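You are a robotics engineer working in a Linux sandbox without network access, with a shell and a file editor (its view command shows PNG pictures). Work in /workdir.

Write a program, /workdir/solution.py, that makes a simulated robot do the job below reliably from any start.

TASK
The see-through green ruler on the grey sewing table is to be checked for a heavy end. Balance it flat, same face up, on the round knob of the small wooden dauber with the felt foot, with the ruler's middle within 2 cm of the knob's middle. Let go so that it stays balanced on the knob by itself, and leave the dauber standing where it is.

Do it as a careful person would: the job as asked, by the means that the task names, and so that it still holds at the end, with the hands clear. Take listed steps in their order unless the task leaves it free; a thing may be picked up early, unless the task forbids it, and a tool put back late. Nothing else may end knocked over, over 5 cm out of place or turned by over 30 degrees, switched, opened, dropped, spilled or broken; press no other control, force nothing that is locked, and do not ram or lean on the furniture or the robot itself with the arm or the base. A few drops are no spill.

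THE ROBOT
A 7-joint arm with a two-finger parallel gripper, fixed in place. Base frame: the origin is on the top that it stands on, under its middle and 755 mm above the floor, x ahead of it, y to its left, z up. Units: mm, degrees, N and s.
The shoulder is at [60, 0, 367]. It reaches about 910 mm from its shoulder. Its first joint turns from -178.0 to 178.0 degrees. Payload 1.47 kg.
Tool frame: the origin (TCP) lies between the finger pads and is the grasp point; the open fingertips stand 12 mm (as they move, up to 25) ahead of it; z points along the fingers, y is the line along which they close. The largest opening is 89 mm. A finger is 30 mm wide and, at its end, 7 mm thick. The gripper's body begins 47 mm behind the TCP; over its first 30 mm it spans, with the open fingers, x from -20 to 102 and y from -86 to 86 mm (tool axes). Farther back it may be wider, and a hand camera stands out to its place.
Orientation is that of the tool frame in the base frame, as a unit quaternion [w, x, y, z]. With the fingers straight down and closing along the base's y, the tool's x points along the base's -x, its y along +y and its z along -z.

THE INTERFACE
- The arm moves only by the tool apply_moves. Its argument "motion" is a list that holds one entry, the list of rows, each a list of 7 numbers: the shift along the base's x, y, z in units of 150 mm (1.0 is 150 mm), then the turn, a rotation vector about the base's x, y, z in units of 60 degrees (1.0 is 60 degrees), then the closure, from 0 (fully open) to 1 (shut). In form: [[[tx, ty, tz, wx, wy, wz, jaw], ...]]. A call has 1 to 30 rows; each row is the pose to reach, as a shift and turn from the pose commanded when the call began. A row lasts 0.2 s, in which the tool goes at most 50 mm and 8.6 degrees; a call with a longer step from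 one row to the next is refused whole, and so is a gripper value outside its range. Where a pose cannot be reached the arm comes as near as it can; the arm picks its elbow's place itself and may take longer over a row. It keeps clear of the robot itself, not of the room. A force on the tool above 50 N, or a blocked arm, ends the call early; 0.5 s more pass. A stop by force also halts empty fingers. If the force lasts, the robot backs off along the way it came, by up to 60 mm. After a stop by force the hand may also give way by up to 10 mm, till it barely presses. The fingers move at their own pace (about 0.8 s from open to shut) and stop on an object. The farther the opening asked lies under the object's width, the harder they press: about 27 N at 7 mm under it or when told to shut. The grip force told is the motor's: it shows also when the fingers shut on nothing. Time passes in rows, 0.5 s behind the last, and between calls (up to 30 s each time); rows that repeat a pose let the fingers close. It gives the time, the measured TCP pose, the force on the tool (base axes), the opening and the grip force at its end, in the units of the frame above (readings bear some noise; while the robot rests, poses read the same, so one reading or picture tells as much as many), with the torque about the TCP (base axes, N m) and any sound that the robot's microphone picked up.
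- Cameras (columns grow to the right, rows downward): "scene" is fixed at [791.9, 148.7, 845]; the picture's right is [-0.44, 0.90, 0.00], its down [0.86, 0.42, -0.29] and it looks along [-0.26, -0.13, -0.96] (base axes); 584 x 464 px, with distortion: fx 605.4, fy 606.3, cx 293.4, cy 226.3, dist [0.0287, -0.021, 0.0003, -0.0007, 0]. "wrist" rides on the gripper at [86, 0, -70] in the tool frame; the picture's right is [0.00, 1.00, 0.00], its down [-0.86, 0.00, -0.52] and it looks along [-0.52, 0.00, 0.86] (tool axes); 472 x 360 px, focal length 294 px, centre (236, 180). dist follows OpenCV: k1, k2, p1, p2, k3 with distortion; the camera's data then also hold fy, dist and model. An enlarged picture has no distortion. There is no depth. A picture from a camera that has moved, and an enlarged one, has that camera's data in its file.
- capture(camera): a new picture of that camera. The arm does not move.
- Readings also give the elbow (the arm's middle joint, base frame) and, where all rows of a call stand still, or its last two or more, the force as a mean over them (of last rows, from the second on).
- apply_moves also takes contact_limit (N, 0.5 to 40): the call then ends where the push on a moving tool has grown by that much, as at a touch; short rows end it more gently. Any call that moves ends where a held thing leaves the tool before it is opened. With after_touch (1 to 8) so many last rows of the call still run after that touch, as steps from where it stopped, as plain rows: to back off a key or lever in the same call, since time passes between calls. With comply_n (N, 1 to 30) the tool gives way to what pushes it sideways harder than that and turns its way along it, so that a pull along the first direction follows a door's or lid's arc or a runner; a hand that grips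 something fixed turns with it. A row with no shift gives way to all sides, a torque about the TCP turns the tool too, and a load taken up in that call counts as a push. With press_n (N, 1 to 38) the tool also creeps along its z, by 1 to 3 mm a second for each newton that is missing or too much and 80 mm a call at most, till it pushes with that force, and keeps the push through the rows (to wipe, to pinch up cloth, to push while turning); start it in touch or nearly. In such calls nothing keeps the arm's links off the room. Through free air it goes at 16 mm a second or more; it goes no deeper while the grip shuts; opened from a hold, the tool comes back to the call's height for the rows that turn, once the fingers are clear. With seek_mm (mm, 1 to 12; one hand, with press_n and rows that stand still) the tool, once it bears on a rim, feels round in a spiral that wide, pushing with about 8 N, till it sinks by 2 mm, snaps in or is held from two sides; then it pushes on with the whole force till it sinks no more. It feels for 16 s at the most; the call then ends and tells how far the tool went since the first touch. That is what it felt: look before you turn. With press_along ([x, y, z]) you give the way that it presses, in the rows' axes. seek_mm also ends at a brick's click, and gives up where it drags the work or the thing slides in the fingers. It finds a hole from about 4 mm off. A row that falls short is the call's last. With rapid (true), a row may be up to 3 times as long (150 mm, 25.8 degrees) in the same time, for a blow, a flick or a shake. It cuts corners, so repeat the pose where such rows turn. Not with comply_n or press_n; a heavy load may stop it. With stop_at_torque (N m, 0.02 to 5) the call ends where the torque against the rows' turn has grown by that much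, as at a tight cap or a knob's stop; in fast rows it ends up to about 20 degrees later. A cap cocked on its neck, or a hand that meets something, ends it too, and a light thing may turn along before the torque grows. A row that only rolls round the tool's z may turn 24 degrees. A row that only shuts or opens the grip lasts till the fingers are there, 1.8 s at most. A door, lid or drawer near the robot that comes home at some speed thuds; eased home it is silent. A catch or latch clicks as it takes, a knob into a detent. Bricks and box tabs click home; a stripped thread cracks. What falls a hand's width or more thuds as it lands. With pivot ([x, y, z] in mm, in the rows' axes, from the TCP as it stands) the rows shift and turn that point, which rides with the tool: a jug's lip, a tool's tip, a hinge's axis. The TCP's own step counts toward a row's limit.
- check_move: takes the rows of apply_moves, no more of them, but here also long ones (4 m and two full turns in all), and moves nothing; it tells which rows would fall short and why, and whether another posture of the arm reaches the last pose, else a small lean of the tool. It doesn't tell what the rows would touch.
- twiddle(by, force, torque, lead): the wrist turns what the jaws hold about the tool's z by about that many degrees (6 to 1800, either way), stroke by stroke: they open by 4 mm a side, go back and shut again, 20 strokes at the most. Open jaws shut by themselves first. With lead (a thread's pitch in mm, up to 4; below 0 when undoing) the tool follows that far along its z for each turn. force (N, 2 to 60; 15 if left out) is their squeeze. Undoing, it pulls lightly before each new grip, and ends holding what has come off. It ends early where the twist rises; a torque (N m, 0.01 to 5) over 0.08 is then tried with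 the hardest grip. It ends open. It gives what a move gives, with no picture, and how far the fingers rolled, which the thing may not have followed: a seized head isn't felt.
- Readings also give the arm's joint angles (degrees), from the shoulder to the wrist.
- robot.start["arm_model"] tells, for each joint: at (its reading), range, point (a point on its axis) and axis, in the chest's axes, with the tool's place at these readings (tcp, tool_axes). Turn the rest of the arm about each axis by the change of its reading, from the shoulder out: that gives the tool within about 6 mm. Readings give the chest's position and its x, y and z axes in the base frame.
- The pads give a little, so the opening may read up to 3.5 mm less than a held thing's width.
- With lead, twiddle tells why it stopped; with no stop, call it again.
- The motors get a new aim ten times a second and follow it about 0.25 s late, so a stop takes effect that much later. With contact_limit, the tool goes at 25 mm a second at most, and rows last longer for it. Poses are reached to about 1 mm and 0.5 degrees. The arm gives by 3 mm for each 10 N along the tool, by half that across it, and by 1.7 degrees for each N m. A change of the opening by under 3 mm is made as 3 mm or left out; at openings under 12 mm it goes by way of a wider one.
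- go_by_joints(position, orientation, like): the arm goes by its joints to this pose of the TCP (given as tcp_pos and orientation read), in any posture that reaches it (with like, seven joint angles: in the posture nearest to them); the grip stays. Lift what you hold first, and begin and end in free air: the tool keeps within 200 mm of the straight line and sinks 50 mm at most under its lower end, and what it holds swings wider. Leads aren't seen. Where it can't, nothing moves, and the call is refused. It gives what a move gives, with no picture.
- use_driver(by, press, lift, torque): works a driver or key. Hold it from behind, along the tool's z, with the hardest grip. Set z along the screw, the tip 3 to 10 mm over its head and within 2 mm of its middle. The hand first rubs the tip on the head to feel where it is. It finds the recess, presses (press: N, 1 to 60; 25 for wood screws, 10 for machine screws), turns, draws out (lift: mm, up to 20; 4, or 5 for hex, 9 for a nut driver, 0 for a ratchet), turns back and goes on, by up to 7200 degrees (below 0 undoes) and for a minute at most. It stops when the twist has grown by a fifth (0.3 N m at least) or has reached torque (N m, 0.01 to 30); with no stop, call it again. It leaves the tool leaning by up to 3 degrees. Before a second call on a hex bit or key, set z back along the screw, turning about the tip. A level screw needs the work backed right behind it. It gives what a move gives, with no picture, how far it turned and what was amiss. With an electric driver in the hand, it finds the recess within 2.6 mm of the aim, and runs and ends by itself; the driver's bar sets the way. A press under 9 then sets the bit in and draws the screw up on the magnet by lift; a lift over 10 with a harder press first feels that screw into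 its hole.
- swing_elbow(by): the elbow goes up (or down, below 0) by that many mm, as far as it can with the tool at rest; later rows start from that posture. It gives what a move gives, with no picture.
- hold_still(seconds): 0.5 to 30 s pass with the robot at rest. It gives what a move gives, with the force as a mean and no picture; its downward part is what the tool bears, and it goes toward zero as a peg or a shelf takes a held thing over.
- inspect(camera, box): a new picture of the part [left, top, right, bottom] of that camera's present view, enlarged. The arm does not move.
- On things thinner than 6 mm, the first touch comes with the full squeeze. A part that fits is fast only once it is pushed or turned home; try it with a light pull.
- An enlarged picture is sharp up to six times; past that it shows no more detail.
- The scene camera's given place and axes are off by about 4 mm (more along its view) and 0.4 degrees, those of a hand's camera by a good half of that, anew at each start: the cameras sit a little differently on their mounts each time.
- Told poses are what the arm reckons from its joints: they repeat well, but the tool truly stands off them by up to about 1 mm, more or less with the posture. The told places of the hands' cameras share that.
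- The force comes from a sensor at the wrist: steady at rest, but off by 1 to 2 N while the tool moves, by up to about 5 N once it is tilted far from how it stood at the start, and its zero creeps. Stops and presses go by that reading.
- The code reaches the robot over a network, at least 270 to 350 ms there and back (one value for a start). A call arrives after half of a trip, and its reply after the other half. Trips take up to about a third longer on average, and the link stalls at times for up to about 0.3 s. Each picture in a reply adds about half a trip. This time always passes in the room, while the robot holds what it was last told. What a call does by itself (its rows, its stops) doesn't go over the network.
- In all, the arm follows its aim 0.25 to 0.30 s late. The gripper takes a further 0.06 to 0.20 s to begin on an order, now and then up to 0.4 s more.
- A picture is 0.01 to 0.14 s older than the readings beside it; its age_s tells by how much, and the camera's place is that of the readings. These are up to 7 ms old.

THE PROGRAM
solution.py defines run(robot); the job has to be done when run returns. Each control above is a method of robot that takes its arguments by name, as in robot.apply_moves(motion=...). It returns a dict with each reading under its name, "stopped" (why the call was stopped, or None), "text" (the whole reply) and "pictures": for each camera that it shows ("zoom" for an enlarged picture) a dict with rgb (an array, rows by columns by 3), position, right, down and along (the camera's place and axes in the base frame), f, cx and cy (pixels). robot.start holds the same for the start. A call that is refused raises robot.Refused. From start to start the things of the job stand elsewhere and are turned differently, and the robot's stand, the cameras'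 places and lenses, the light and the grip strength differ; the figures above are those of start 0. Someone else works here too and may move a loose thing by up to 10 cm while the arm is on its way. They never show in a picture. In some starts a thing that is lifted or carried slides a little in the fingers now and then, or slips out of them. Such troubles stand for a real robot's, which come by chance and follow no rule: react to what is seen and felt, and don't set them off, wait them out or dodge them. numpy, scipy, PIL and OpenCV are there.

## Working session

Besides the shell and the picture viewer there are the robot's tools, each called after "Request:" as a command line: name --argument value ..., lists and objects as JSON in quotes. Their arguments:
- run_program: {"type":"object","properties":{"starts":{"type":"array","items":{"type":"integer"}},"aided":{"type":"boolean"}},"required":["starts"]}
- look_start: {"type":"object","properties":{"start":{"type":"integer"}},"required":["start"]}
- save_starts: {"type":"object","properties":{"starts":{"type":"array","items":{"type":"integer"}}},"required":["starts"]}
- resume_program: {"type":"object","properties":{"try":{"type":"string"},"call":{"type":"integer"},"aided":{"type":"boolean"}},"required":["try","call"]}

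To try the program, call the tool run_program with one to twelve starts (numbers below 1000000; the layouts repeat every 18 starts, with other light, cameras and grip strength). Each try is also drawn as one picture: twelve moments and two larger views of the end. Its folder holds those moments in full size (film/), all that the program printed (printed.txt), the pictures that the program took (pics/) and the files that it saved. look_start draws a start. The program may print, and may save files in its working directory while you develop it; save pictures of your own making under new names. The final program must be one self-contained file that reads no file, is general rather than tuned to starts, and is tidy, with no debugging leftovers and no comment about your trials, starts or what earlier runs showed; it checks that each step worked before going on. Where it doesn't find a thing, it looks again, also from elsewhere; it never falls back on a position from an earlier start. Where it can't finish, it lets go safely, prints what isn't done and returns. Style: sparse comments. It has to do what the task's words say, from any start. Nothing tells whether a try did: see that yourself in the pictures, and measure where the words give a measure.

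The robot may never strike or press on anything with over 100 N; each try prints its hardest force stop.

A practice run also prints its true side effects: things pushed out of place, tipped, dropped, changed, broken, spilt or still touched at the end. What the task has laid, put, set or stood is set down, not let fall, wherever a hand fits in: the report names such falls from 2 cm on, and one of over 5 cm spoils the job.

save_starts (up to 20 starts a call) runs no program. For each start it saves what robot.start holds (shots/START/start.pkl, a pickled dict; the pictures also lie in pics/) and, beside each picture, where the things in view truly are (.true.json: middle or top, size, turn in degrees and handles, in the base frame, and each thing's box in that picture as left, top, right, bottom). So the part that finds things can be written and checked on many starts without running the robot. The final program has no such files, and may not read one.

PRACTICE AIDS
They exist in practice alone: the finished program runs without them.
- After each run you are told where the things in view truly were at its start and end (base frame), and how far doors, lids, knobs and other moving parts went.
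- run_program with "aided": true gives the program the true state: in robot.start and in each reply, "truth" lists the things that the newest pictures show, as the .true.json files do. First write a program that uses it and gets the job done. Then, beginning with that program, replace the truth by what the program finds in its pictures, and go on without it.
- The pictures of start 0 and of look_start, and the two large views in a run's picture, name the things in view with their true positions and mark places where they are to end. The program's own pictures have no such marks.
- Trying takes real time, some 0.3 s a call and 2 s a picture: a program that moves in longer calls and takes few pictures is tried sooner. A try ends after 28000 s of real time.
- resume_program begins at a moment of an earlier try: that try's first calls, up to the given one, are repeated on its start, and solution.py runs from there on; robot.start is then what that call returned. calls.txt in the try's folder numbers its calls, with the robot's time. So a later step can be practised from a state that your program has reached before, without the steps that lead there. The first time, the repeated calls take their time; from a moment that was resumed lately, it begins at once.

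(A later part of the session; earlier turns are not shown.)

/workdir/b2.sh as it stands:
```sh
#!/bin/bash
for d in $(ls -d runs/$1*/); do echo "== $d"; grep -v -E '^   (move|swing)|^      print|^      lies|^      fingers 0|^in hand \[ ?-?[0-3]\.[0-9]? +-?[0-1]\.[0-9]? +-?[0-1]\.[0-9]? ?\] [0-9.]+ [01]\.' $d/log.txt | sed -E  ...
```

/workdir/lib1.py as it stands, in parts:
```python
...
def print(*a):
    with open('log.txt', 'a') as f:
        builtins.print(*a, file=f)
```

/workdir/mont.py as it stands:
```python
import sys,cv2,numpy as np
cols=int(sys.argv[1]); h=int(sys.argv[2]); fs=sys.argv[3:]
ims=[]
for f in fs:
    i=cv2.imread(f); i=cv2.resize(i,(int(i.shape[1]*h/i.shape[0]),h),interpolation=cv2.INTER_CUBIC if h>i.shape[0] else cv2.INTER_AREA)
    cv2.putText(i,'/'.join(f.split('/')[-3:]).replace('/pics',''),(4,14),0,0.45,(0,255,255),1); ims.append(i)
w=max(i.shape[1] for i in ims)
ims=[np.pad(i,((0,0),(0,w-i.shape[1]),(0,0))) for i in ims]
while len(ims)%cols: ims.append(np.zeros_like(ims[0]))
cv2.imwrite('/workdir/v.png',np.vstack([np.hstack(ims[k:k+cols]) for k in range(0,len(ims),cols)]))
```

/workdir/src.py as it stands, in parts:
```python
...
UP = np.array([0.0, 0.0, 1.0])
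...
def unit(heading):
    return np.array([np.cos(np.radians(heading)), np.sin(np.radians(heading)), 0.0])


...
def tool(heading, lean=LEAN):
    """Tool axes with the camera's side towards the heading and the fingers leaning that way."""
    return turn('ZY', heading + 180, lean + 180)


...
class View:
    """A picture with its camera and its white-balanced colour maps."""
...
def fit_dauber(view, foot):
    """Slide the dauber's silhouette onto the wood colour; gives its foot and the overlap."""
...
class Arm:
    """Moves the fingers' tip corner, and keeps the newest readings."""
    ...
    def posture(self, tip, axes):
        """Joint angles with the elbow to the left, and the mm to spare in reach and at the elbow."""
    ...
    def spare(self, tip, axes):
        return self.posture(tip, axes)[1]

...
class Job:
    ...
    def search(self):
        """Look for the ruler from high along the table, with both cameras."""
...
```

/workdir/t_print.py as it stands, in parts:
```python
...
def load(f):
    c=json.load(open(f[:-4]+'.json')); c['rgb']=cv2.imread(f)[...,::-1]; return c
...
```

View /workdir/runs/021_start124/film.png

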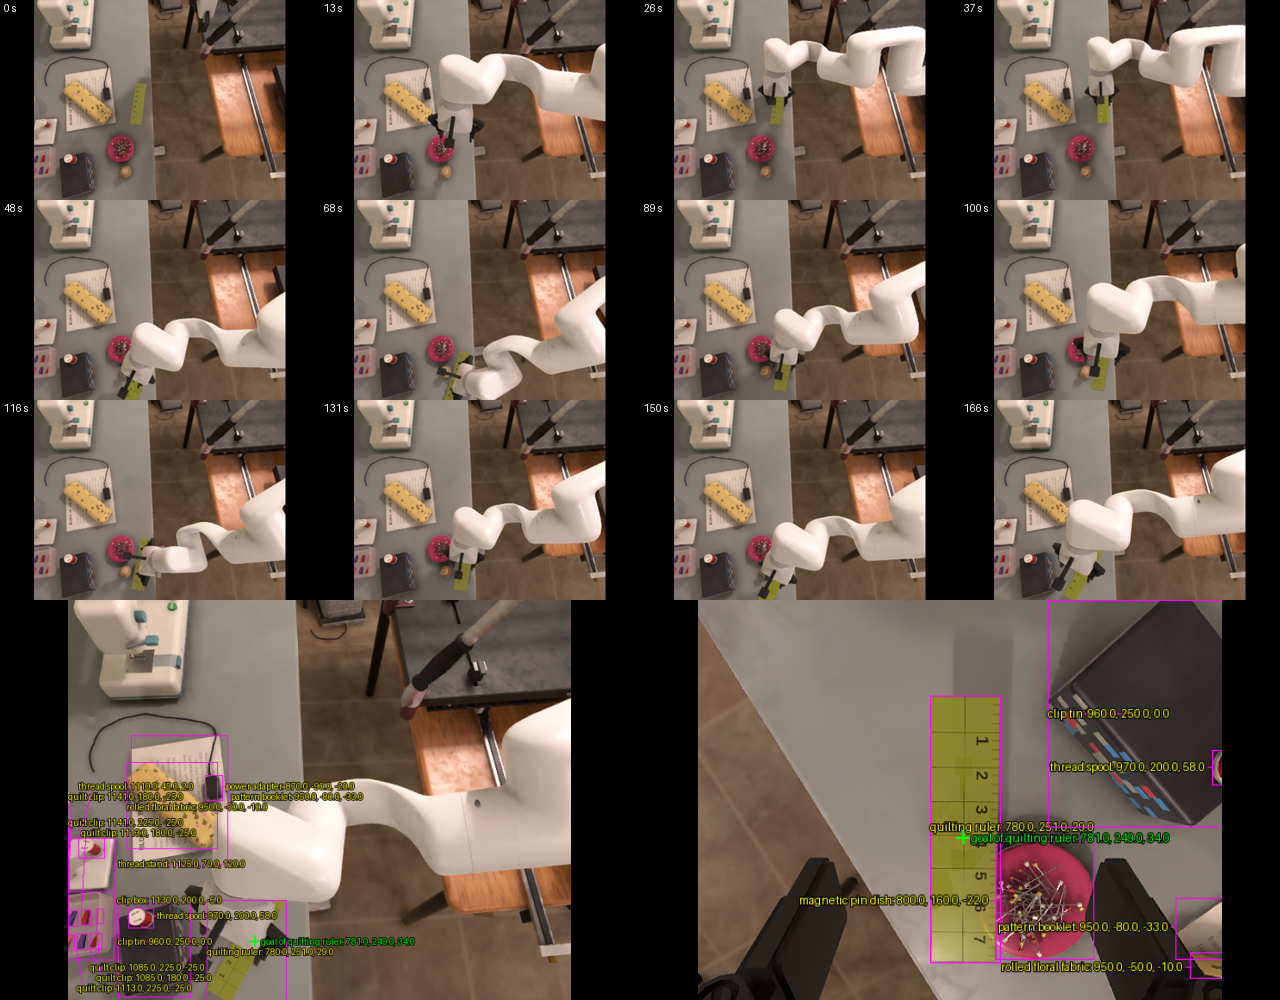

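Request:
run_program --starts '[109,110,112,113,114,115,117,121,123,125]'

```text
start 109: the program ran to its end; ended at 351 s after 197 calls; force stops 0; side effects: none; picture: runs/022_start109/film.png
truly, at the start (base frame, mm): quilting ruler middle [716.0, -84.0, -33.0], turned -98.0 degrees; felt dauber middle [730.0, 250.0, -4.0], turned -90.0 degrees; magnetic pin dish middle [750.0, 160.0, -22.0], turned -90.0 degrees; power adapter middle [820.0, -90.0, -20.0], turned -80.0 degrees; thread spool middle [920.0, 200.0, 58.0], turned 25.0 degrees
truly, at the end (base frame, mm): quilting ruler middle [730.0, 250.0, 29.0], turned 78.0 degrees; felt dauber middle [730.0, 250.0, -4.0], turned -90.0 degrees; magnetic pin dish middle [750.0, 160.0, -22.0], turned -90.0 degrees; thread spool middle [920.0, 200.0, 58.0], turned 25.0 degrees; clip tin middle [910.0, 250.0, 0.0], turned -78.0 degrees; open tin of leather balm middle [850.0, 500.0, -26.0], turned -90.0 degrees; quilt clip middle [1035.0, 225.0, -25.0], turned -104.0 degrees; rolled floral fabric middle [900.0, -50.0, -10.0], turned -42.0 degrees; clip box middle [1080.0, 200.0, -5.0], turned -85.0 degrees; power adapter middle [820.0, -90.0, -20.0], turned -80.0 degrees; pattern booklet middle [900.0, -80.0, -33.0], turned -82.0 degrees
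Done: the ruler balances on the knob, 0 mm off its middle.

start 110: the program ran to its end; ended at 80 s after 49 calls; force stops 0; side effects: none; picture: runs/022_start110/film.png
truly, at the start (base frame, mm): quilting ruler middle [652.0, -31.0, -33.0], turned -98.0 degrees; felt dauber middle [730.0, 250.0, -4.0], turned -90.0 degrees; power adapter middle [820.0, -90.0, -20.0], turned -80.0 degrees; magnetic pin dish middle [750.0, 160.0, -22.0], turned -90.0 degrees; rolled floral fabric middle [900.0, -50.0, -10.0], turned -42.0 degrees
truly, at the end (base frame, mm): quilting ruler middle [728.0, 250.0, 29.0], turned -102.0 degrees; magnetic pin dish middle [750.0, 160.0, -22.0], turned -90.0 degrees; thread spool middle [920.0, 200.0, 58.0], turned 25.0 degrees; clip tin middle [910.0, 250.0, 0.0], turned -78.0 degrees; rolled floral fabric middle [900.0, -50.0, -10.0], turned -42.0 degrees; power adapter middle [820.0, -90.0, -20.0], turned -80.0 degrees; pattern booklet middle [900.0, -80.0, -33.0], turned -82.0 degrees
Done: the ruler balances on the knob, 1 mm off its middle.

start 112: the program ran to its end; ended at 131 s after 70 calls; force stops 0; side effects: none; picture: runs/022_start112/film.png
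truly, at the start (base frame, mm): quilting ruler middle [733.0, -36.0, -33.0], turned -98.0 degrees; felt dauber middle [780.0, 250.0, -4.0], turned -90.0 degrees
truly, at the end (base frame, mm): quilting ruler middle [782.0, 249.0, 29.0], turned -120.0 degrees; magnetic pin dish middle [800.0, 160.0, -22.0], turned -90.0 degrees; thread spool middle [970.0, 200.0, 58.0], turned 25.0 degrees; clip tin middle [960.0, 250.0, 0.0], turned -78.0 degrees; open tin of leather balm middle [900.0, 500.0, -26.0], turned -90.0 degrees; quilt clip middle [1085.0, 180.0, -25.0], turned -77.0 degrees; rolled floral fabric middle [950.0, -50.0, -10.0], turned -42.0 degrees; quilt clip middle [1113.0, 180.0, -25.0], turned -89.0 degrees; clip box middle [1130.0, 200.0, -5.0], turned -85.0 degrees; power adapter middle [870.0, -90.0, -20.0], turned -80.0 degrees; thread spool middle [1110.0, 45.0, 2.0], turned 175.0 degrees; pattern booklet middle [950.0, -80.0, -33.0], turned -82.0 degrees; thread stand middle [1125.0, 70.0, 120.0], turned -90.0 degrees
Done: the ruler balances on the knob, 1 mm off its middle.

start 113: the program ran to its end; ended at 205 s after 119 calls; force stops 0; side effects: green ruler tipped; green ruler on the floor; green ruler was dropped, not set down; picture: runs/022_start113/film.png
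truly, at the start (base frame, mm): quilting ruler middle [692.0, -90.0, -33.0], turned -98.0 degrees; felt dauber middle [780.0, 250.0, -4.0], turned -90.0 degrees
truly, at the end (base frame, mm): quilting ruler middle [270.0, 589.0, -753.0], turned 10.0 degrees; felt dauber middle [780.0, 250.0, -4.0], turned -90.0 degrees; power adapter middle [870.0, -90.0, -20.0], turned -80.0 degrees; rolled floral fabric middle [950.0, -50.0, -10.0], turned -42.0 degrees
Not done: the ruler is not balanced on the dauber as asked; it is not to be seen on the table.

start 114: the program ran to its end; ended at 94 s after 51 calls; force stops 0; side effects: none; picture: runs/022_start114/film.png
truly, at the start (base frame, mm): quilting ruler middle [727.0, -194.0, -33.0], turned -98.0 degrees; felt dauber middle [730.0, 250.0, -4.0], turned -90.0 degrees; power adapter middle [820.0, -90.0, -20.0], turned -80.0 degrees
truly, at the end (base frame, mm): quilting ruler middle [729.0, 248.0, 29.0], turned -102.0 degrees; felt dauber middle [730.0, 250.0, -4.0], turned -90.0 degrees; magnetic pin dish middle [750.0, 160.0, -22.0], turned -90.0 degrees; thread spool middle [920.0, 200.0, 58.0], turned 25.0 degrees; clip tin middle [910.0, 250.0, 0.0], turned -78.0 degrees; open tin of leather balm middle [850.0, 500.0, -26.0], turned -90.0 degrees; quilt clip middle [1035.0, 225.0, -25.0], turned -104.0 degrees; quilt clip middle [1035.0, 180.0, -25.0], turned -77.0 degrees; quilt clip middle [1063.0, 225.0, -25.0], turned -88.0 degrees; rolled floral fabric middle [900.0, -50.0, -10.0], turned -42.0 degrees; quilt clip middle [1063.0, 180.0, -25.0], turned -89.0 degrees; power adapter middle [820.0, -90.0, -20.0], turned -80.0 degrees; clip box middle [1080.0, 200.0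, -5.0], turned -85.0 degrees; quilt clip middle [1091.0, 225.0, -25.0], turned -103.0 degrees; quilt clip middle [1091.0, 180.0, -25.0], turned -102.0 degrees; pattern booklet middle [900.0, -80.0, -33.0], turned -82.0 degrees
Done: the ruler balances on the knob, 1 mm off its middle.

start 115: the program ran to its end; ended at 95 s after 50 calls; force stops 0; side effects: none; picture: runs/022_start115/film.png
truly, at the start (base frame, mm): quilting ruler middle [763.0, -178.0, -33.0], turned -98.0 degrees; felt dauber middle [780.0, 250.0, -4.0], turned -90.0 degrees; magnetic pin dish middle [800.0, 160.0, -22.0], turned -90.0 degrees
truly, at the end (base frame, mm): quilting ruler middle [779.0, 248.0, 29.0], turned -120.0 degrees; magnetic pin dish middle [800.0, 160.0, -22.0], turned -90.0 degrees; thread spool middle [970.0, 200.0, 58.0], turned 25.0 degrees; clip tin middle [960.0, 250.0, 0.0], turned -78.0 degrees; open tin of leather balm middle [900.0, 500.0, -26.0], turned -90.0 degrees; quilt clip middle [1085.0, 225.0, -25.0], turned -104.0 degrees; quilt clip middle [1085.0, 180.0, -25.0], turned -77.0 degrees; quilt clip middle [1113.0, 225.0, -25.0], turned -88.0 degrees; rolled floral fabric middle [950.0, -50.0, -10.0], turned -42.0 degrees; quilt clip middle [1113.0, 180.0, -25.0], turned -89.0 degrees; clip box middle [1130.0, 200.0, -5.0], turned -85.0 degrees; power adapter middle [870.0, -90.0, -20.0], turned -80.0 degrees; quilt clip middle [1141.0, 225.0, -25.0], turned -103.0 degrees; quilt clip middle [1141.0, 180.0, -25.0], turned -102.0 degrees; pattern booklet middle [950.0, -80.0, -33.0], turned -82.0 degrees; thread stand middle [1125.0, 70.0, 120.0], turned -90.0 degrees
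Done: the ruler balances on the knob, 2 mm off its middle.

start 117: the program ran to its end; ended at 78 s after 42 calls; force stops 0; side effects: none; picture: runs/022_start117/film.png
truly, at the start (base frame, mm): quilting ruler middle [713.0, -227.0, -33.0], turned -98.0 degrees; felt dauber middle [730.0, 250.0, -4.0], turned -90.0 degrees
truly, at the end (base frame, mm): quilting ruler middle [729.0, 251.0, 29.0], turned -102.0 degrees; magnetic pin dish middle [750.0, 160.0, -22.0], turned -90.0 degrees; thread spool middle [920.0, 200.0, 58.0], turned 25.0 degrees; clip tin middle [910.0, 250.0, 0.0], turned -78.0 degrees; open tin of leather balm middle [850.0, 500.0, -26.0], turned -90.0 degrees; rolled floral fabric middle [900.0, -50.0, -10.0], turned -42.0 degrees; power adapter middle [820.0, -90.0, -20.0], turned -80.0 degrees; pattern booklet middle [900.0, -80.0, -33.0], turned -82.0 degrees
Done: the ruler balances on the knob, 1 mm off its middle.

start 121: the program ran to its end; ended at 80 s after 42 calls; force stops 0; side effects: none; picture: runs/022_start121/film.png
truly, at the start (base frame, mm): quilting ruler middle [731.0, -126.0, -33.0], turned -98.0 degrees; felt dauber middle [780.0, 250.0, -4.0], turned -90.0 degrees
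truly, at the end (base frame, mm): quilting ruler middle [779.0, 249.0, 29.0], turned -114.0 degrees; magnetic pin dish middle [800.0, 160.0, -22.0], turned -90.0 degrees; thread spool middle [970.0, 200.0, 58.0], turned 25.0 degrees; clip tin middle [960.0, 250.0, 0.0], turned -78.0 degrees; open tin of leather balm middle [900.0, 500.0, -26.0], turned -90.0 degrees; quilt clip middle [1085.0, 225.0, -25.0], turned -104.0 degrees; quilt clip middle [1085.0, 180.0, -25.0], turned -77.0 degrees; quilt clip middle [1113.0, 225.0, -25.0], turned -88.0 degrees; rolled floral fabric middle [950.0, -50.0, -10.0], turned -42.0 degrees; quilt clip middle [1113.0, 180.0, -25.0], turned -89.0 degrees; clip box middle [1130.0, 200.0, -5.0], turned -85.0 degrees; power adapter middle [870.0, -90.0, -20.0], turned -80.0 degrees; quilt clip middle [1141.0, 225.0, -25.0], turned -103.0 degrees; quilt clip middle [1141.0, 180.0, -25.0], turned -102.0 degrees; pattern booklet middle [950.0, -80.0, -33.0], turned -82.0 degrees; thread spool middle [1110.0, 45.0, 2.0], turned 175.0 degrees
Done: the ruler balances on the knob, 1 mm off its middle.

start 123: the program ran to its end; ended at 82 s after 43 calls; force stops 0; side effects: none; picture: runs/022_start123/film.png
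truly, at the start (base frame, mm): quilting ruler middle [711.0, -95.0, -33.0], turned -98.0 degrees; felt dauber middle [730.0, 200.0, -4.0], turned -90.0 degrees; quilting frame top carriage middle [100.0, -404.0, 196.0], slid to 0.0 (shut 0.0, open 240.0)
truly, at the end (base frame, mm): quilting ruler middle [729.0, 200.0, 29.0], turned -102.0 degrees; magnetic pin dish middle [750.0, 110.0, -22.0], turned -90.0 degrees; thread spool middle [920.0, 150.0, 58.0], turned 25.0 degrees; clip tin middle [910.0, 200.0, 0.0], turned -78.0 degrees; open tin of leather balm middle [850.0, 450.0, -26.0], turned -90.0 degrees; quilt clip middle [1035.0, 175.0, -25.0], turned -104.0 degrees; quilt clip middle [1035.0, 130.0, -25.0], turned -77.0 degrees; quilt clip middle [1063.0, 175.0, -25.0], turned -88.0 degrees; rolled floral fabric middle [900.0, -100.0, -10.0], turned -42.0 degrees; quilt clip middle [1063.0, 130.0, -25.0], turned -89.0 degrees; clip box middle [1080.0, 150.0, -5.0], turned -85.0 degrees; power adapter middle [820.0, -140.0, -20.0], turned -80.0 degrees; thread spool middle [1060.0, -5.0, 2.0], turned 175.0 degrees; pattern booklet middle [900.0, -130.0, -33.0], turned -82.0 degrees; thread stand middle [1075.0, 20.0, 120.0], turned -90.0 degrees
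truly, parts that move: quilting frame top carriage slides from 0 (shut) to 240 (open) mm: 0 at the start, 0 to 0 on the way, 0 at the end
Done: the ruler balances on the knob, 1 mm off its middle.

start 125: the program ran to its end; ended at 174 s after 92 calls; force stops 0; side effects: none; picture: runs/022_start125/film.png
truly, at the start (base frame, mm): quilting ruler middle [685.0, -247.0, -33.0], turned -98.0 degrees; felt dauber middle [730.0, 250.0, -4.0], turned -90.0 degrees; quilting frame back left clamp tab middle [242.0, -241.0, 175.0], turned to -0.0 degrees (shut 0.0, open 70.0); quilting frame back left machine clamp middle [243.0, -250.0, 154.0], slid to 0.0 (shut 0.0, open 50.0); quilting frame top carriage middle [100.0, -354.0, 196.0], slid to 0.0 (shut 0.0, open 240.0)
truly, at the end (base frame, mm): quilting ruler middle [729.0, 250.0, 29.0], turned -102.0 degrees; felt dauber middle [730.0, 250.0, -4.0], turned -90.0 degrees; magnetic pin dish middle [750.0, 160.0, -22.0], turned -90.0 degrees; thread spool middle [920.0, 200.0, 58.0], turned 25.0 degrees; clip tin middle [910.0, 250.0, 0.0], turned -78.0 degrees; rolled floral fabric middle [900.0, -50.0, -10.0], turned -42.0 degrees; power adapter middle [820.0, -90.0, -20.0], turned -80.0 degrees; pattern booklet middle [900.0, -80.0, -33.0], turned -82.0 degrees
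truly, parts that move: quilting frame back left clamp tab turns from 0 (shut) to 70 (open) degrees: -0 at the start, -0 to -0 on the way, -0 at the end; quilting frame back left machine clamp slides from 0 (shut) to 50 (open) mm: 0 at the start, 0 to 0 on the way, 0 at the end; quilting frame top carriage slides from 0 (shut) to 240 (open) mm: 0 at the start, 0 to 0 on the way, 0 at the end
Done: the ruler balances on the knob, 1 mm off its middle.
```

```bash
cd /workdir; ./b2.sh 022 | grep -v -E '^survey|^set True'
```

```text
== runs/022_start109/
[716.6 -82.1 -33.6] 82.4 1.3 | SLIDE to [652.4 -82.1 -33.6] 90.0
[650. -84.9 -33.2] 90.1 0.6 GRIP TROUBLE the ruler left the fingers
[644.6 68.2 -33.5] 90.1 0.6 GRIP PLACE [727.4 251.2 -35.1] 89.7 78.0
TROUBLE the ruler left the fingers
[677.3 262. -32.9] 82.3 0.1 | SLIDE to [652.4 223.2 -33.1] 78.0
[650.1 224.3 -33.2] 78.5 0.8 GRIP [649.8 -25.4 -33.3] 89.9 0.5 GRIP TROUBLE the ruler has moved
[ 706.3 -107.3 -33.4] 88.1 1.1 | SLIDE to [652.4 -96.8 -32.9] 90.0
[652. -98.3 -33.4] 90.7 0.6 GRIP TROUBLE the ruler left the fingers
[650.4 -76.5 -33.2] 91.4 0.5 GRIP [651. -23. -33.2] 89.9 0.5 GRIP TURN OVER
[650.6 -78.5 -33.2] 92.0 0.6 GRIP in hand [ -0.9 -0.4 -15. ] 92.6 0.3 [13 11] [10 0] 1.0
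TROUBLE the ruler sits badly in the fingers
[648.7 -78.7 -33.3] 92.6 0.6 GRIP PLACE [727.9 251.2 -35. ] 89.6 78.0
== runs/022_start110/
[651. -32.7 -37.3] 82.0 0.9 GRIP TROUBLE the ruler left the fingers
[644.7 126.8 -37.4] 89.6 0.7 |  fingers 2
 GRIP PLACE [727.9 248.5 -39.2] 89.8 78.0
== runs/022_start112/
[733.4 -35.4 -31.8] 82.0 0.1 GRIP PLACE [777.7 251.4 -33.5] 90.3 60.0
TROUBLE the ruler left the fingers
[734.4 250.1 -31.5] 66.7 0.5 | SLIDE to [699.7 220.9 -31.5] 78.0
TROUBLE the ruler was not felt
[733.9 249.7 -31.4] 66.7 0.3 | SLIDE to [699.7 220.9 -31.5] 78.0
[698.8 225.3 -31.5] 75.5 0.8 GRIP PLACE [780.7 249.9 -33. ] 90.2 60.0
== runs/022_start113/
[687.1 -91.4 -35.6] 82.0 0.2 | SLIDE to [698.2 -25.3 -35.6] 90.0
[698.1 -25.9 -35.6] 89.9 0.4 GRIP TROUBLE the ruler left the fingers
[694.5 -3.8 -35.5] 90.1 0.3 GRIP in hand [ -2.2 0.2 -16. ] 89.6 1.5 [15 10] [10 0] 1.0
TROUBLE the ruler sits badly in the fingers
[691.9 -3.3 -35.7] 89.8 0.4 GRIP in hand [-4.1 1. -0.5] 89.2 0.1 [15 15] [10 0] 1.0
TROUBLE the ruler left the fingers
[694.4 100.6 -35.5] 88.3 0.2 GRIP in hand [-4.3 0.1 -0.5] 88.1 0.5 [15 15] [10 0] 1.0
TROUBLE the ruler left the fingers
[693.2 130.9 -35.7] 90.8 0.3 |  fingers 5
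SLIDE to [698.2 219.7 -35.5] 78.0
[697.5 218. -35.8] 78.8 0.5 GRIP in hand [-4. 1. -1.1] 78.9 0.4 [13 15] [10 0] 1.0
in hand [-4.4 1.2 -0.9] 78.1 0.6 [15 15] [10 0] 1.0
TROUBLE the ruler left the fingers
sight none
sight none
sight none
== runs/022_start114/
[ 724.4 -193.2 -34.4] 82.0 0.6 | SLIDE to [651.2 -87.6 -34.4] 90.0
TROUBLE the ruler has moved
[ 727.8 -260.5 -34.5] 82.0 0.6 | SLIDE to [651.2 -87.6 -34.4] 90.0
[652.8 -91.2 -33.9] 89.5 0.2 GRIP PLACE [728.2 247.4 -36. ] 89.5 78.0
== runs/022_start115/
[ 765.4 -178.4 -35.4] 82.3 0.8 | SLIDE to [704. -25.2 -35.4] 90.0
TROUBLE the ruler has moved
[ 781.9 -254.9 -34.8] 82.7 0.5 | SLIDE to [704. -25.2 -35.4] 90.0
[701.9 -24.2 -35.4] 90.1 0.5 GRIP PLACE [779.5 251.8 -37.2] 89.8 60.0
== runs/022_start117/
[ 712.7 -227.7 -31.3] 82.3 1.2 | SLIDE to [657.9 -81.5 -31.3] 90.0
[660.3 -80.2 -31.2] 90.3 0.2 GRIP PLACE [730.9 250. -32.9] 88.9 78.0
== runs/022_start121/
[ 730. -122.9 -32.7] 82.4 0.9 | SLIDE to [701.4 -27.1 -32.7] 90.0
[700.7 -33.4 -31.8] 89.7 0.3 GRIP PLACE [776.4 248.9 -34.1] 90.9 66.0
== runs/022_start123/
[712.5 -93.4 -35.5] 82.1 1.2 | SLIDE to [650.9 -89.9 -35.5] 90.0
[649.5 -89.4 -35.4] 91.7 0.6 GRIP PLACE [727.9 201.6 -37. ] 89.8 78.0
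== runs/022_start125/
[ 686.1 -246.7 -33. ] 81.9 1.1 | SLIDE to [651.8 -84.2 -33. ] 90.0
[649.7 -83.7 -33.5] 90.4 0.2 GRIP TROUBLE the ruler left the fingers
[646.6 -29.3 -33. ] 90.4 0.3 GRIP TROUBLE the ruler left the fingers
[658. 132.5 -32.9] 90.4 0.2 |  fingers 22
SLIDE to [651.8 220.8 -32.9] 78.0
TROUBLE the ruler was not felt
[657.9 132.4 -33.2] 90.5 0.1 |  fingers 22
SLIDE to [651.8 220.8 -32.9] 78.0
[651.4 218.2 -33.4] 78.9 0.5 GRIP PLACE [728.3 251.3 -34.8] 90.1 78.0
```

```bash
cd /workdir && tail -32 runs/022_start113/log.txt | cut -c1-260; echo; grep -B6 'not felt' runs/022_start112/log.txt runs/022_start125/log.txt | cut -d/ -f3- | cut -c1-240
```

```text
      fingers 0
      print 194.197
GRIP
   move 165.1 [697.5 218.   14.2] err [-0.6  0.2 -0.5] F [ 1.4 -0.3  0.6] w 64.4 el [302. 157. 441.] q [  40.   68.  -39.   76.   78.   57. -108.]  
   move 167.6 [697.5 218.  -23.8] err [-0.1 -0.6 -0.1] F [ 1.4 -0.2  0.9] w 64.4 el [311. 152. 417.] q [  37.   72.  -37.   73.   79.   54. -109.]  
sight [697.3 218.2 -35.6] 78.9 0.2 [16 16] [10  0] 1.0
   move 169.6 [697.3 218.2 -23.9] err [ 0.1  0.6 -0.1] F [ 1.3 -0.1  0.8] w 64.4 el [310. 154. 418.] q [  38.   72.  -36.   74.   80.   54. -110.]  
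   move 173.8 [697.4 218.8 -49.6] err [ 0.9 -0.5 12. ] F [ 1.2 -0.1  1.3] w 64.4 el [313. 151. 408.] q [  37.   74.  -36.   72.   80.   53. -110.] stopped in row 16: the force on the tool changed b 
   move 175.1 [698.3 218.3 -35.4] err [-0.5 -0.2 -0.4] F [1.2 0.  0.7] w 64.4 el [313. 152. 410.] q [  37.   73.  -36.   72.   80.   53. -110.]  
   move 177.2 [697.8 218.1 -35.8] err [0.4 0.1 0.8] F [1.2 0.  3.1] w 50.0 el [313. 151. 410.] q [  37.   73.  -36.   72.   80.   53. -110.]  
   move 178.4 [698.2 218.2 -20. ] err [-0.4  0.3 -0.6] F [ 1.3 -0.1  0.3] w 50.0 el [310. 153. 421.] q [  38.   71.  -36.   74.   79.   54. -109.]  
in hand [-4.   1.  -1.1] 78.9 0.4 [13 15] [10  0] 1.0
   move 180.3 [698.2 219.7 -20. ] err [0.5 0.4 0.1] F [1.4 0.1 0.1] w 50.0 el [310. 153. 419.] q [  38.   72.  -36.   73.   78.   54. -107.]  
in hand [-4.4  1.2 -0.9] 78.1 0.6 [15 15] [10  0] 1.0
   move 183.4 [698.6 220.1  33. ] err [-0.4 -0.5 -0.5] F [ 1.2 -0.2  0.7] w 39.5 el [300. 153. 455.] q [  39.   65.  -38.   77.   75.   56. -106.] stopped in row 3: the held thing left the tool; th 
TROUBLE the ruler left the fingers
   move 184.6 [698.2 219.6 139.4] err [  0.    0.2 -90.1] F [ 1.4 -0.1  0.9] w 39.5 el [296. 153. 465.] q [  40.   63.  -39.   78.   73.   57. -105.] stopped in row 1: the held thing left the tool; th 
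   move 186.4 [698.2 219.8 139.4] err [-0.3 -0.5  0.3] F [ 1.  -0.2  0.7] w 39.5 el [275. 148. 510.] q [  42.   54.  -43.   81.   67.   63. -100.]  
   move 188.1 [698.  219.4 139.7] err [ 0.2 -0.  -0.4] F [ 1.3 -0.2  0.8] w 88.7 el [275. 148. 510.] q [  42.   54.  -43.   81.   67.   63. -100.]  
sight [ 261.1  590.  -764.1] 9.6 0.0 [20 20] [10 10] 1.0
   swing 191.3 [640. 100. 250.] err [-0.3  0.2  0.2] F [-0.3  0.4  1.5] w 88.7 el [147. 235. 527.] q [ 82.  56. -87. 114.  73.  53. -33.]  
sight none
sight [ 258.3  604.2 -754.1] 9.0 0.0 [20 20] [10 10] 1.0
   swing 195.4 [640. 280. 250.] err [ 0.6 -0.8  0. ] F [-0.5  0.5  1.5] w 88.7 el [150. 184. 583.] q [ 76.  37. -56. 102.  31.  35.  10.]  
sight [ 264.3  595.7 -762.7] 9.6 0.0 [20 20] [10 10] 1.0
sight none
   swing 200.2 [640. -60. 250.] err [ 0.1  0.5 -0.1] F [-0.4  0.3  1.4] w 88.7 el [219. 212. 502.] q [ 65.  63. -92. 114.  85.  65. -54.]  
sight none
sight [ 258.4  604.2 -753.8] 9.0 0.0 [20 20] [10 10] 1.0
   swing 203.3 [ 640. -200.  250.] err [ 0.2  0.2 -0.5] F [-0.4  0.2  1.3] w 88.7 el [287. 139. 500.] q [ 43.  63. -90. 106.  87.  71. -67.]  
sight [ 263.7  601.6 -762.8] 9.5 0.0 [20 20] [10 10] 1.0
sight [ 258.1  604.5 -755.1] 9.0 0.0 [20 20] [10 10] 1.0

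log.txt-sight [734.4 250.1 -31.5] 66.7 0.5 [20 19] [10 10] 1.0
log.txt-SLIDE to [699.7 220.9 -31.5] 78.0
log.txt-   move 58.3 [729.8 252.1  20.5] err [0.9 0.3 0.5] F [ 0.4 -0.4  0.6] w 88.6 el [288. 177. 439.] q [ 42.  67. -26.  74.   7.  28.  52.]  
log.txt-   move 60.7 [729.8 252.1 -17.5] err [-0.3  0.6 -0.1] F [ 0.8 -0.2  0.3] w 88.6 el [295. 177. 411.] q [ 42.  72. -26.  70.   7.  26.  53.]  
log.txt-      lies_at 7 0 1501
log.txt-   move 66.9 [729.5 252.8 -41.5] err [ 0.  -0.4  0.3] F [ 0.1 -0.5  1.9] w 88.9 el [299. 176. 393.] q [ 41.  76. -26.  68.   7.  25.  54.]  
log.txt:TROUBLE the ruler was not felt
--
log.txt-SLIDE to [651.8 220.8 -32.9] 78.0
log.txt-   swing 95.9 [653.  132.5  84.1] err [-0.2  0.5 -0.2] F [ 0.6 -0.4 -0.1] w 88.7 el [225. 183. 534.] q [ 56.  48. -41. 110.  70.  17. -34.]  
log.txt-   move 97.2 [653.  132.5  19.1] err [0.7 0.1 1. ] F [ 0.6  0.1 -0.2] w 88.7 el [256. 181. 499.] q [ 48.  55. -32. 105.  78.  12. -42.]  
log.txt-   move 99.7 [653.  132.5 -18.9] err [-1.1 -0.5 -1.2] F [0.7 0.  0. ] w 88.7 el [271. 183. 471.] q [ 46.  60. -28. 100.  84.  10. -46.]  
log.txt-      lies_at 6 0 1506
log.txt-   move 105.7 [651.8 131.9 -42.9] err [0.8 0.3 1.9] F [ 0.6 -0.3  1.5] w 88.7 el [279. 181. 456.] q [ 44.  63. -26.  97.  86.   9. -49.]  
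log.txt:TROUBLE the ruler was not felt
```

View /workdir/runs/022_start113/film.png

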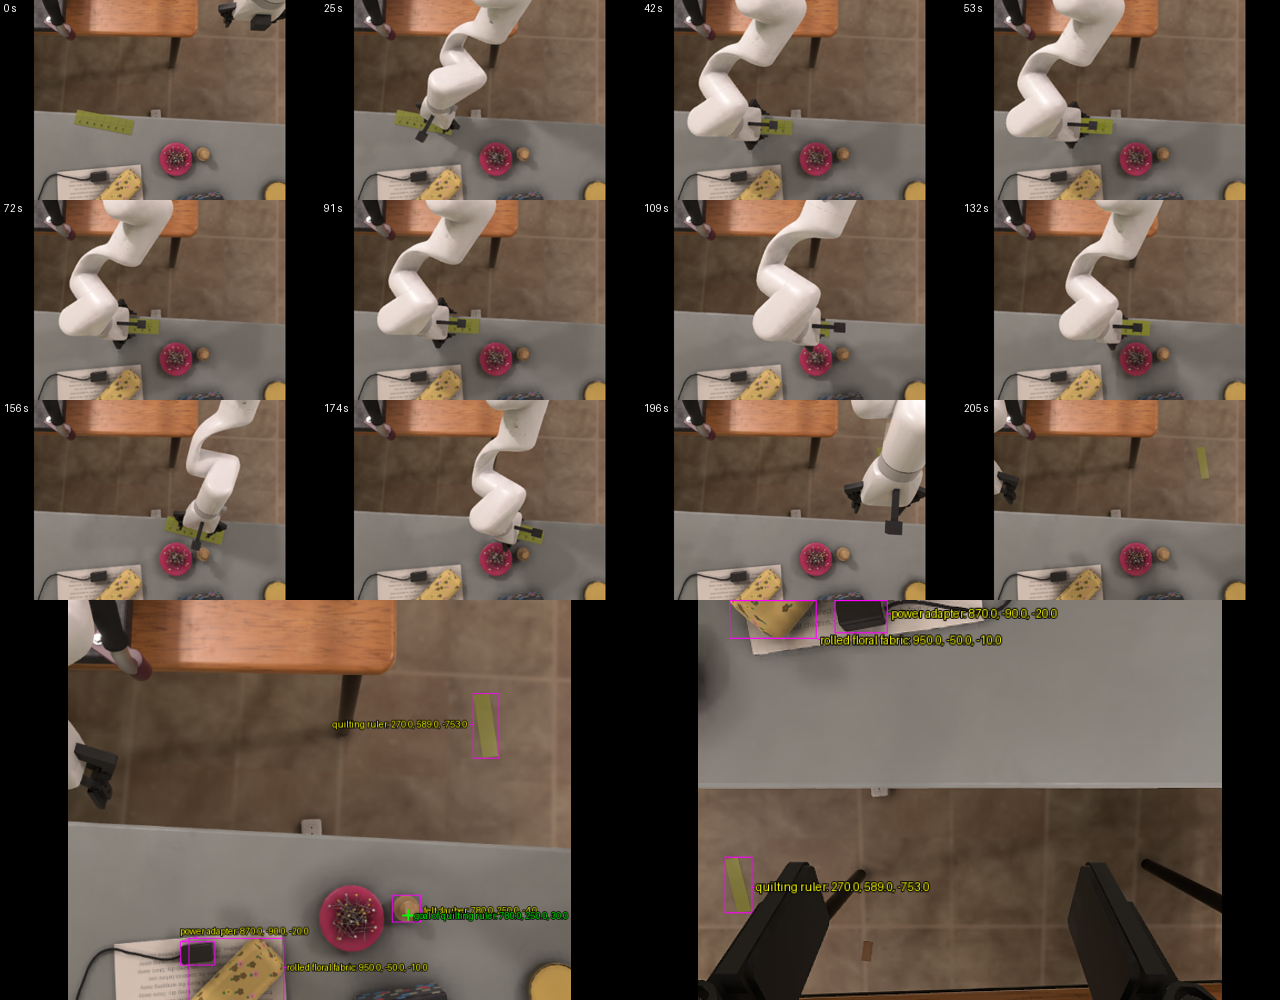

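```bash
cd /workdir && cat > t_reach.py <<'E'
import pickle, json, glob, numpy as np
from src import *
class R: pass
r=R(); r.start=pickle.load(open('shots/0/start.pkl','rb'))
arm=Arm(r)
for f in glob.glob('shots/1/pics/*scene.true.json')+glob.glob('shots/1/*scene.true.json'):
    for t in json.load(open(f)) if isinstance(json.load(open(f)),list) else json.load(open(f))['things']:
        if any(k in t['name'] for k in ('tin','dish','dauber','spool')): print({k:v for k,v in t.items() if k!='box'})
for D in ((730,250),(780,250)):
    d=np.array([*D,-35.])
    print(D)
    for th,back,aside in ((78,45,70),(60,40,73),(45,35,77),(30,28,80),(15,20,85),(0,20,85),(30,0,54),(30,0,0),(20,0,54),(20,0,0),(45,0,54)):
        c=d-back*unit(th)+aside*unit(th+90)
        out=[]
        for z in (2,70,117): out.append(round(arm.spare(c+z*UP,tool(th))))
        sl=[round(arm.spare(c+4*UP,tool(th-90+sk,ln))) for sk,ln in ((0,25),(18,25),(18,37),(0,10),(18,10),(0,0),(18,0))]
        print(th,back,aside,c[:2].round(),'grip',out,'slide',sl, arm.posture(c,tool(th))[0].round())
E
python3 t_reach.py
```

```text
{'name': 'quilting ruler', 'centre': [716.0, -84.0, -33.0], 'size': [200.0, 50.0, 4.0], 'yaw': -98.0, 'tilt': 0, 'foot_top_z': [-35.0, -31.0]}
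{'name': 'felt dauber', 'centre': [730.0, 250.0, -4.0], 'size': [44.0, 44.0, 62.0], 'yaw': -90.0, 'tilt': 0, 'foot_top_z': [-35.0, 27.0]}
(730, 250)
78 45 70 [652. 221.] grip [70, 75, 79] slide [75, 75, 68, 73, 73, 46, 44] [  41.   66.  -32.   86.   81.   48. -115.]
60 40 73 [647. 252.] grip [74, 77, 80] slide [75, 75, 75, 70, 74, 44, 41] [ 42.  62. -24.  90.  83.  32. -99.]
45 35 77 [651. 280.] grip [75, 76, 77] slide [59, 76, 76, 49, 57, 34, 30] [ 41.  62. -16.  88.  76.  19. -80.]
30 28 80 [666. 305.] grip [75, 75, 75] slide [11, 38, 37, 18, 26, 15, 10] [ 39.  65. -11.  85.  53.   9. -44.]
15 20 85 [689. 327.] grip [61, 75, 75] slide [-119, -15, -42, -31, -12, -11, -16] [ 39.  69. -12.  79.  15.   9.   7.]
0 20 85 [710. 335.] grip [34, 50, 57] slide [-291, -186, -265, -146, -112, -64, -82] [ 38.  73. -14.  68.  -4.  19.  40.]
30 0 54 [703. 297.] grip [53, 71, 76] slide [-15, 13, 15, -11, -2, -16, -25] [ 38.  69. -14.  76.  50.  14. -41.]
30 0 0 [730. 250.] grip [44, 61, 68] slide [-15, 13, 19, -17, -8, -38, -55] [ 37.  72. -20.  73.  60.  20. -50.]
20 0 54 [712. 301.] grip [50, 67, 74] slide [-106, -11, -15, -50, -18, -33, -51] [ 37.  71. -14.  75.  33.  12. -15.]
20 0 0 [730. 250.] grip [48, 64, 72] slide [-69, -2, -2, -32, -12, -28, -46] [ 37.  72. -19.  74.  49.  15. -31.]
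45 0 54 [692. 288.] grip [57, 74, 77] slide [23, 47, 53, 10, 17, -5, -9] [ 39.  68. -18.  78.  67.  22. -70.]
(780, 250)
78 45 70 [702. 221.] grip [40, 53, 59] slide [72, 72, 55, 37, 39, 2, 0] [  35.   73.  -33.   71.   76.   51. -107.]
60 40 73 [697. 252.] grip [54, 70, 76] slide [56, 73, 74, 26, 31, 0, -3] [ 38.  69. -26.  76.  76.  36. -91.]
45 35 77 [701. 280.] grip [52, 69, 76] slide [19, 43, 51, 6, 13, -10, -15] [ 38.  69. -19.  76.  67.  24. -70.]
30 28 80 [716. 305.] grip [42, 58, 65] slide [-66, -1, 2, -53, -20, -66, -83] [ 37.  72. -14.  72.  45.  16. -36.]
15 20 85 [739. 327.] grip [19, 35, 41] slide [-279, -168, -195, -202, -167, -167, -186] [ 35.  78. -14.  61.  16.  19.   6.]
0 20 85 [760. 335.] grip [-9, 7, 13] slide [-453, -348, -419, -318, -285, -243, -261] [ 34.  87. -15.  41.   2.  32.  34.]
30 0 54 [753. 297.] grip [15, 30, 37] slide [-173, -64, -37, -170, -137, -188, -206] [ 33.  78. -16.  59.  41.  23. -31.]
30 0 0 [780. 250.] grip [6, 20, 27] slide [-181, -74, -34, -195, -163, -225, -242] [ 30.  82. -21.  53.  47.  27. -38.]
20 0 54 [762. 301.] grip [9, 25, 31] slide [-272, -161, -164, -226, -192, -215, -233] [ 33.  80. -16.  55.  27.  22. -10.]
20 0 0 [780. 250.] grip [9, 23, 30] slide [-243, -132, -123, -214, -181, -215, -233] [ 31.  81. -20.  55.  38.  24. -21.]
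45 0 54 [742. 288.] grip [20, 35, 41] slide [-26, 5, 18, -87, -57, -149, -165] [ 34.  77. -20.  61.  57.  29. -59.]
```

```bash
cd /workdir && python3 mont.py 2 480 $(ls runs/022_start113/pics/*wrist.png | sed -n 2p) $(ls runs/022_start123/pics/*wrist.png | sed -n 2p) runs/022_start109/pics/000_scene.png runs/021_start122/pics/000_scene.png
```

```text
(no output)
```

View /workdir/v.png

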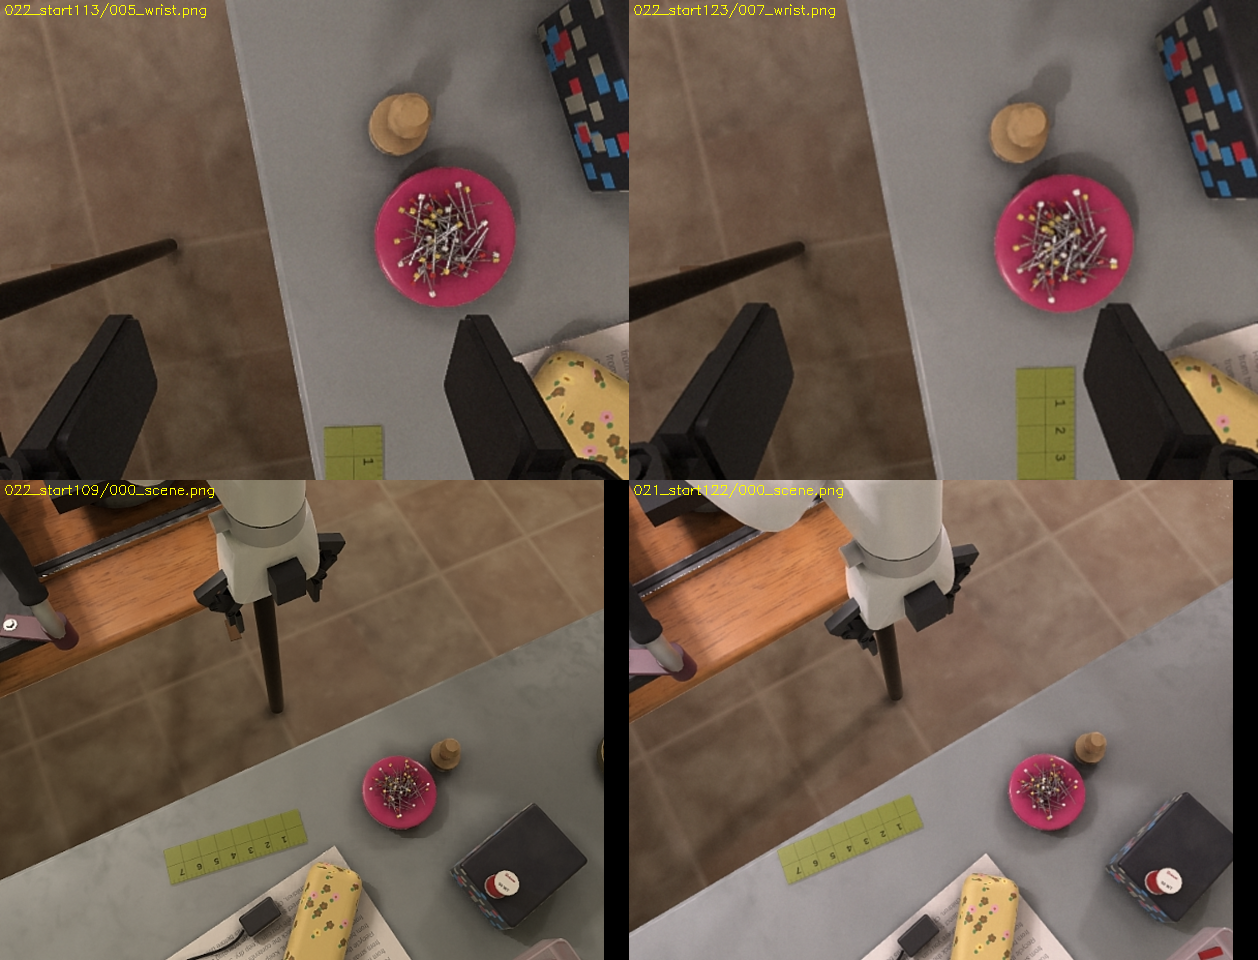

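```bash
cd /workdir && cat > t_low.py <<'E'
import json, glob, re, numpy as np
from PIL import Image
import src
from src import *
src.log=lambda *a:None
def load(p):
    d=json.load(open(p[:-4]+'.json')); d['rgb']=np.array(Image.open(p).convert('RGB')); return d
show=[]
for d in sorted(glob.glob('runs/02[12]_*/')):
    L=open(d+'log.txt').read()
    m=re.search(r'PLACE \[\s*([\d.]+)\s+([\d.]+)\s+([-\d.]+)\s*\] ([\d.]+)',L)
    if not m: continue
    D=np.array([float(m.group(i)) for i in (1,2,3)])
    s=re.search(r'survey \[\s*([\d.]+)\s+([\d.]+)',L); S=np.array([float(s.group(1)),float(s.group(2)),D[2]])
    for p in sorted(glob.glob(d+'pics/*wrist.png')):
        pic=load(p); e=np.array(pic['position'])
        if abs(e[2]-D[2]-143)<6 and np.linalg.norm(e[:2]-D[:2]-(-66,18))<12:
            f,o=fit_dauber(View(pic),S)
            print(d[5:],p[-13:-10],e.round(),(f-D).round(1),round(o,2)); show.append(p); break
    else: print(d,'none')
print(' '.join(show[:4]))
E
python3 t_low.py
```

```text
021_start108/ 024 [661. 271. 110.] [ 2.5 -1.   0. ] 0.97
021_start111/ 025 [662. 266. 108.] [ 3.5 -0.5  0. ] 0.96
021_start116/ 039 [667. 269. 108.] [ 2.5 -1.   0. ] 0.96
021_start118/ 064 [657. 271. 108.] [ 3.  -0.5  0. ] 0.97
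021_start119/ 024 [664. 276. 108.] [ 2.5 -1.   0. ] 0.97
021_start120/ 048 [664. 269. 108.] [ 3.  -0.5  0. ] 0.96
021_start122/ 025 [662. 272. 108.] [ 3.  -1.5  0. ] 0.96
021_start124/ 028 [716. 268. 109.] [ 2.5 -0.5  0. ] 0.96
022_start109/ 058 [664. 274. 108.] [14. -6.  0.] 0.88
022_start110/ 044 [663. 267. 108.] [ 3.  -0.5  0. ] 0.96
022_start112/ 027 [711. 270. 108.] [ 3. -1.  0.] 0.97
022_start114/ 050 [661. 268. 108.] [ 3.  -0.5  0. ] 0.96
022_start115/ 048 [715. 270. 108.] [ 2.5 -1.   0. ] 0.96
022_start117/ 038 [669. 274. 108.] [ 3.  -1.5  0. ] 0.96
022_start121/ 038 [713. 268. 108.] [ 2.5 -0.5  0. ] 0.96
022_start123/ 039 [662. 221. 108.] [ 3. -1.  0.] 0.97
022_start125/ 091 [660. 270. 107.] [ 3. -1.  0.] 0.97
runs/021_start108/pics/024_wrist.png runs/021_start111/pics/025_wrist.png runs/021_start116/pics/039_wrist.png runs/021_start118/pics/064_wrist.png
```

```bash
cd /workdir && python3 mont.py 2 400 runs/021_start108/pics/024_wrist.png runs/021_start108/pics/026_wrist.png runs/022_start109/pics/058_wrist.png runs/022_start109/pics/060_wrist.png; grep -n -E 'PLACE' runs/022_start109/log.txt
```

```text
58:PLACE [727.4 251.2 -35.1] 89.7 78.0
225:PLACE [727.9 251.2 -35. ] 89.6 78.0[ WARN:0@0.040] global loadsave.cpp:275 findDecoder imread_('runs/022_start109/pics/060_wrist.png'): can't open/read file: check file path/integrity
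Traceback (most recent call last):
  File "/workdir/mont.py", line 5, in <module>
    i=cv2.imread(f); i=cv2.resize(i,(int(i.shape[1]*h/i.shape[0]),h),interpolation=cv2.INTER_CUBIC if h>i.shape[0] else cv2.INTER_AREA)
                                         ^^^^^^^
AttributeError: 'NoneType' object has no attribute 'shape'
```

View /workdir/v.png

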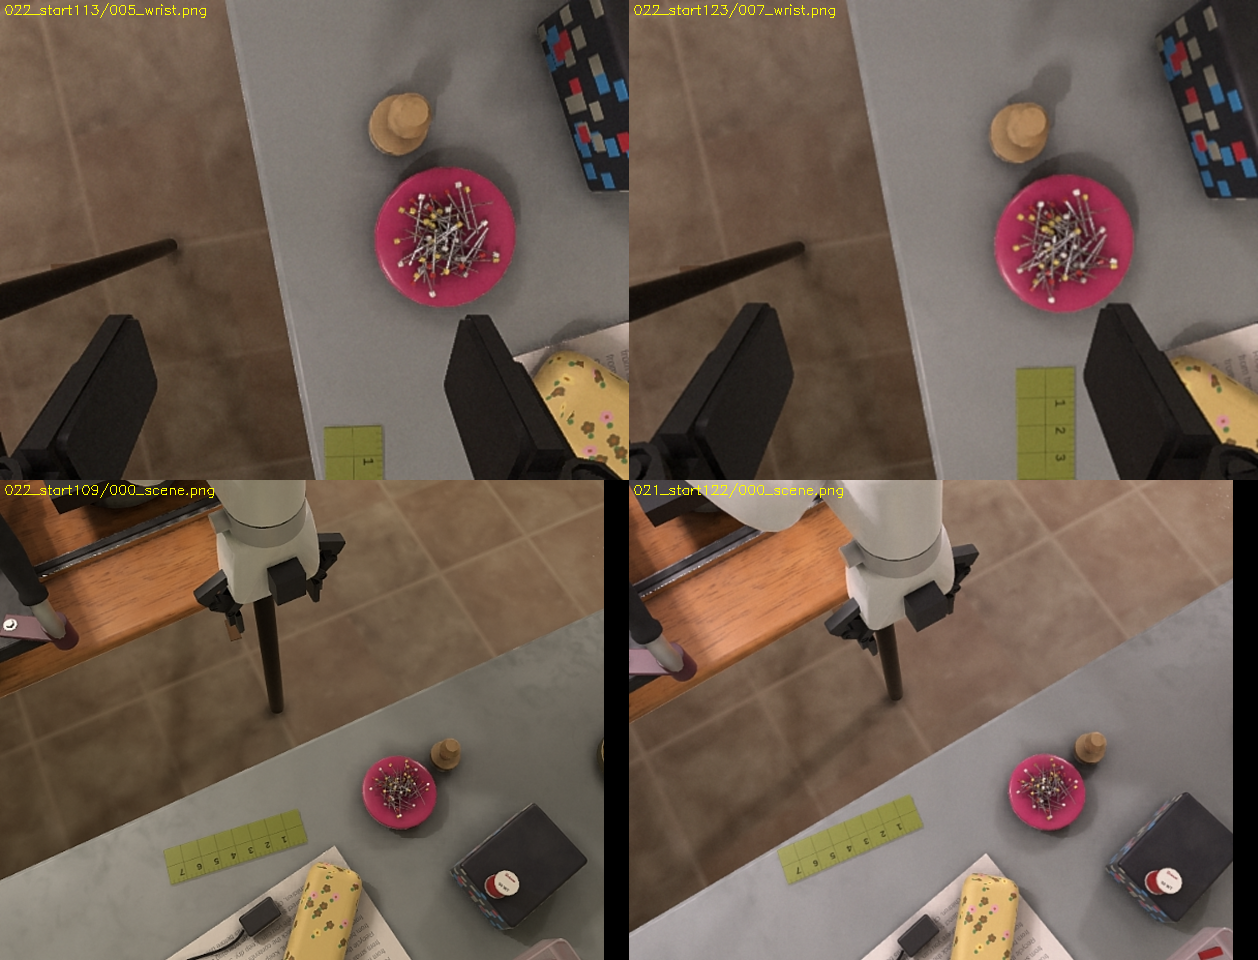

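```bash
cd /workdir && ls runs/022_start109/pics | grep png | tr '\n' ' ' | cut -c1-400; python3 mont.py 2 400 runs/021_start108/pics/024_wrist.png runs/021_start108/pics/026_wrist.png runs/022_start109/pics/058_wrist.png $(ls runs/022_start109/pics/*wrist.png | grep -A1 058_ | tail -1)
```

```text
000_scene.png 000_wrist.png 006_wrist.png 008_wrist.png 012_wrist.png 019_wrist.png 022_wrist.png 026_wrist.png 033_wrist.png 040_wrist.png 042_wrist.png 046_wrist.png 053_wrist.png 058_wrist.png 061_wrist.png 067_wrist.png 070_wrist.png 073_wrist.png 079_wrist.png 082_wrist.png 085_wrist.png 093_wrist.png 098_wrist.png 104_wrist.png 106_wrist.png 111_wrist.png 114_wrist.png 117_wrist.png 120_wris
```

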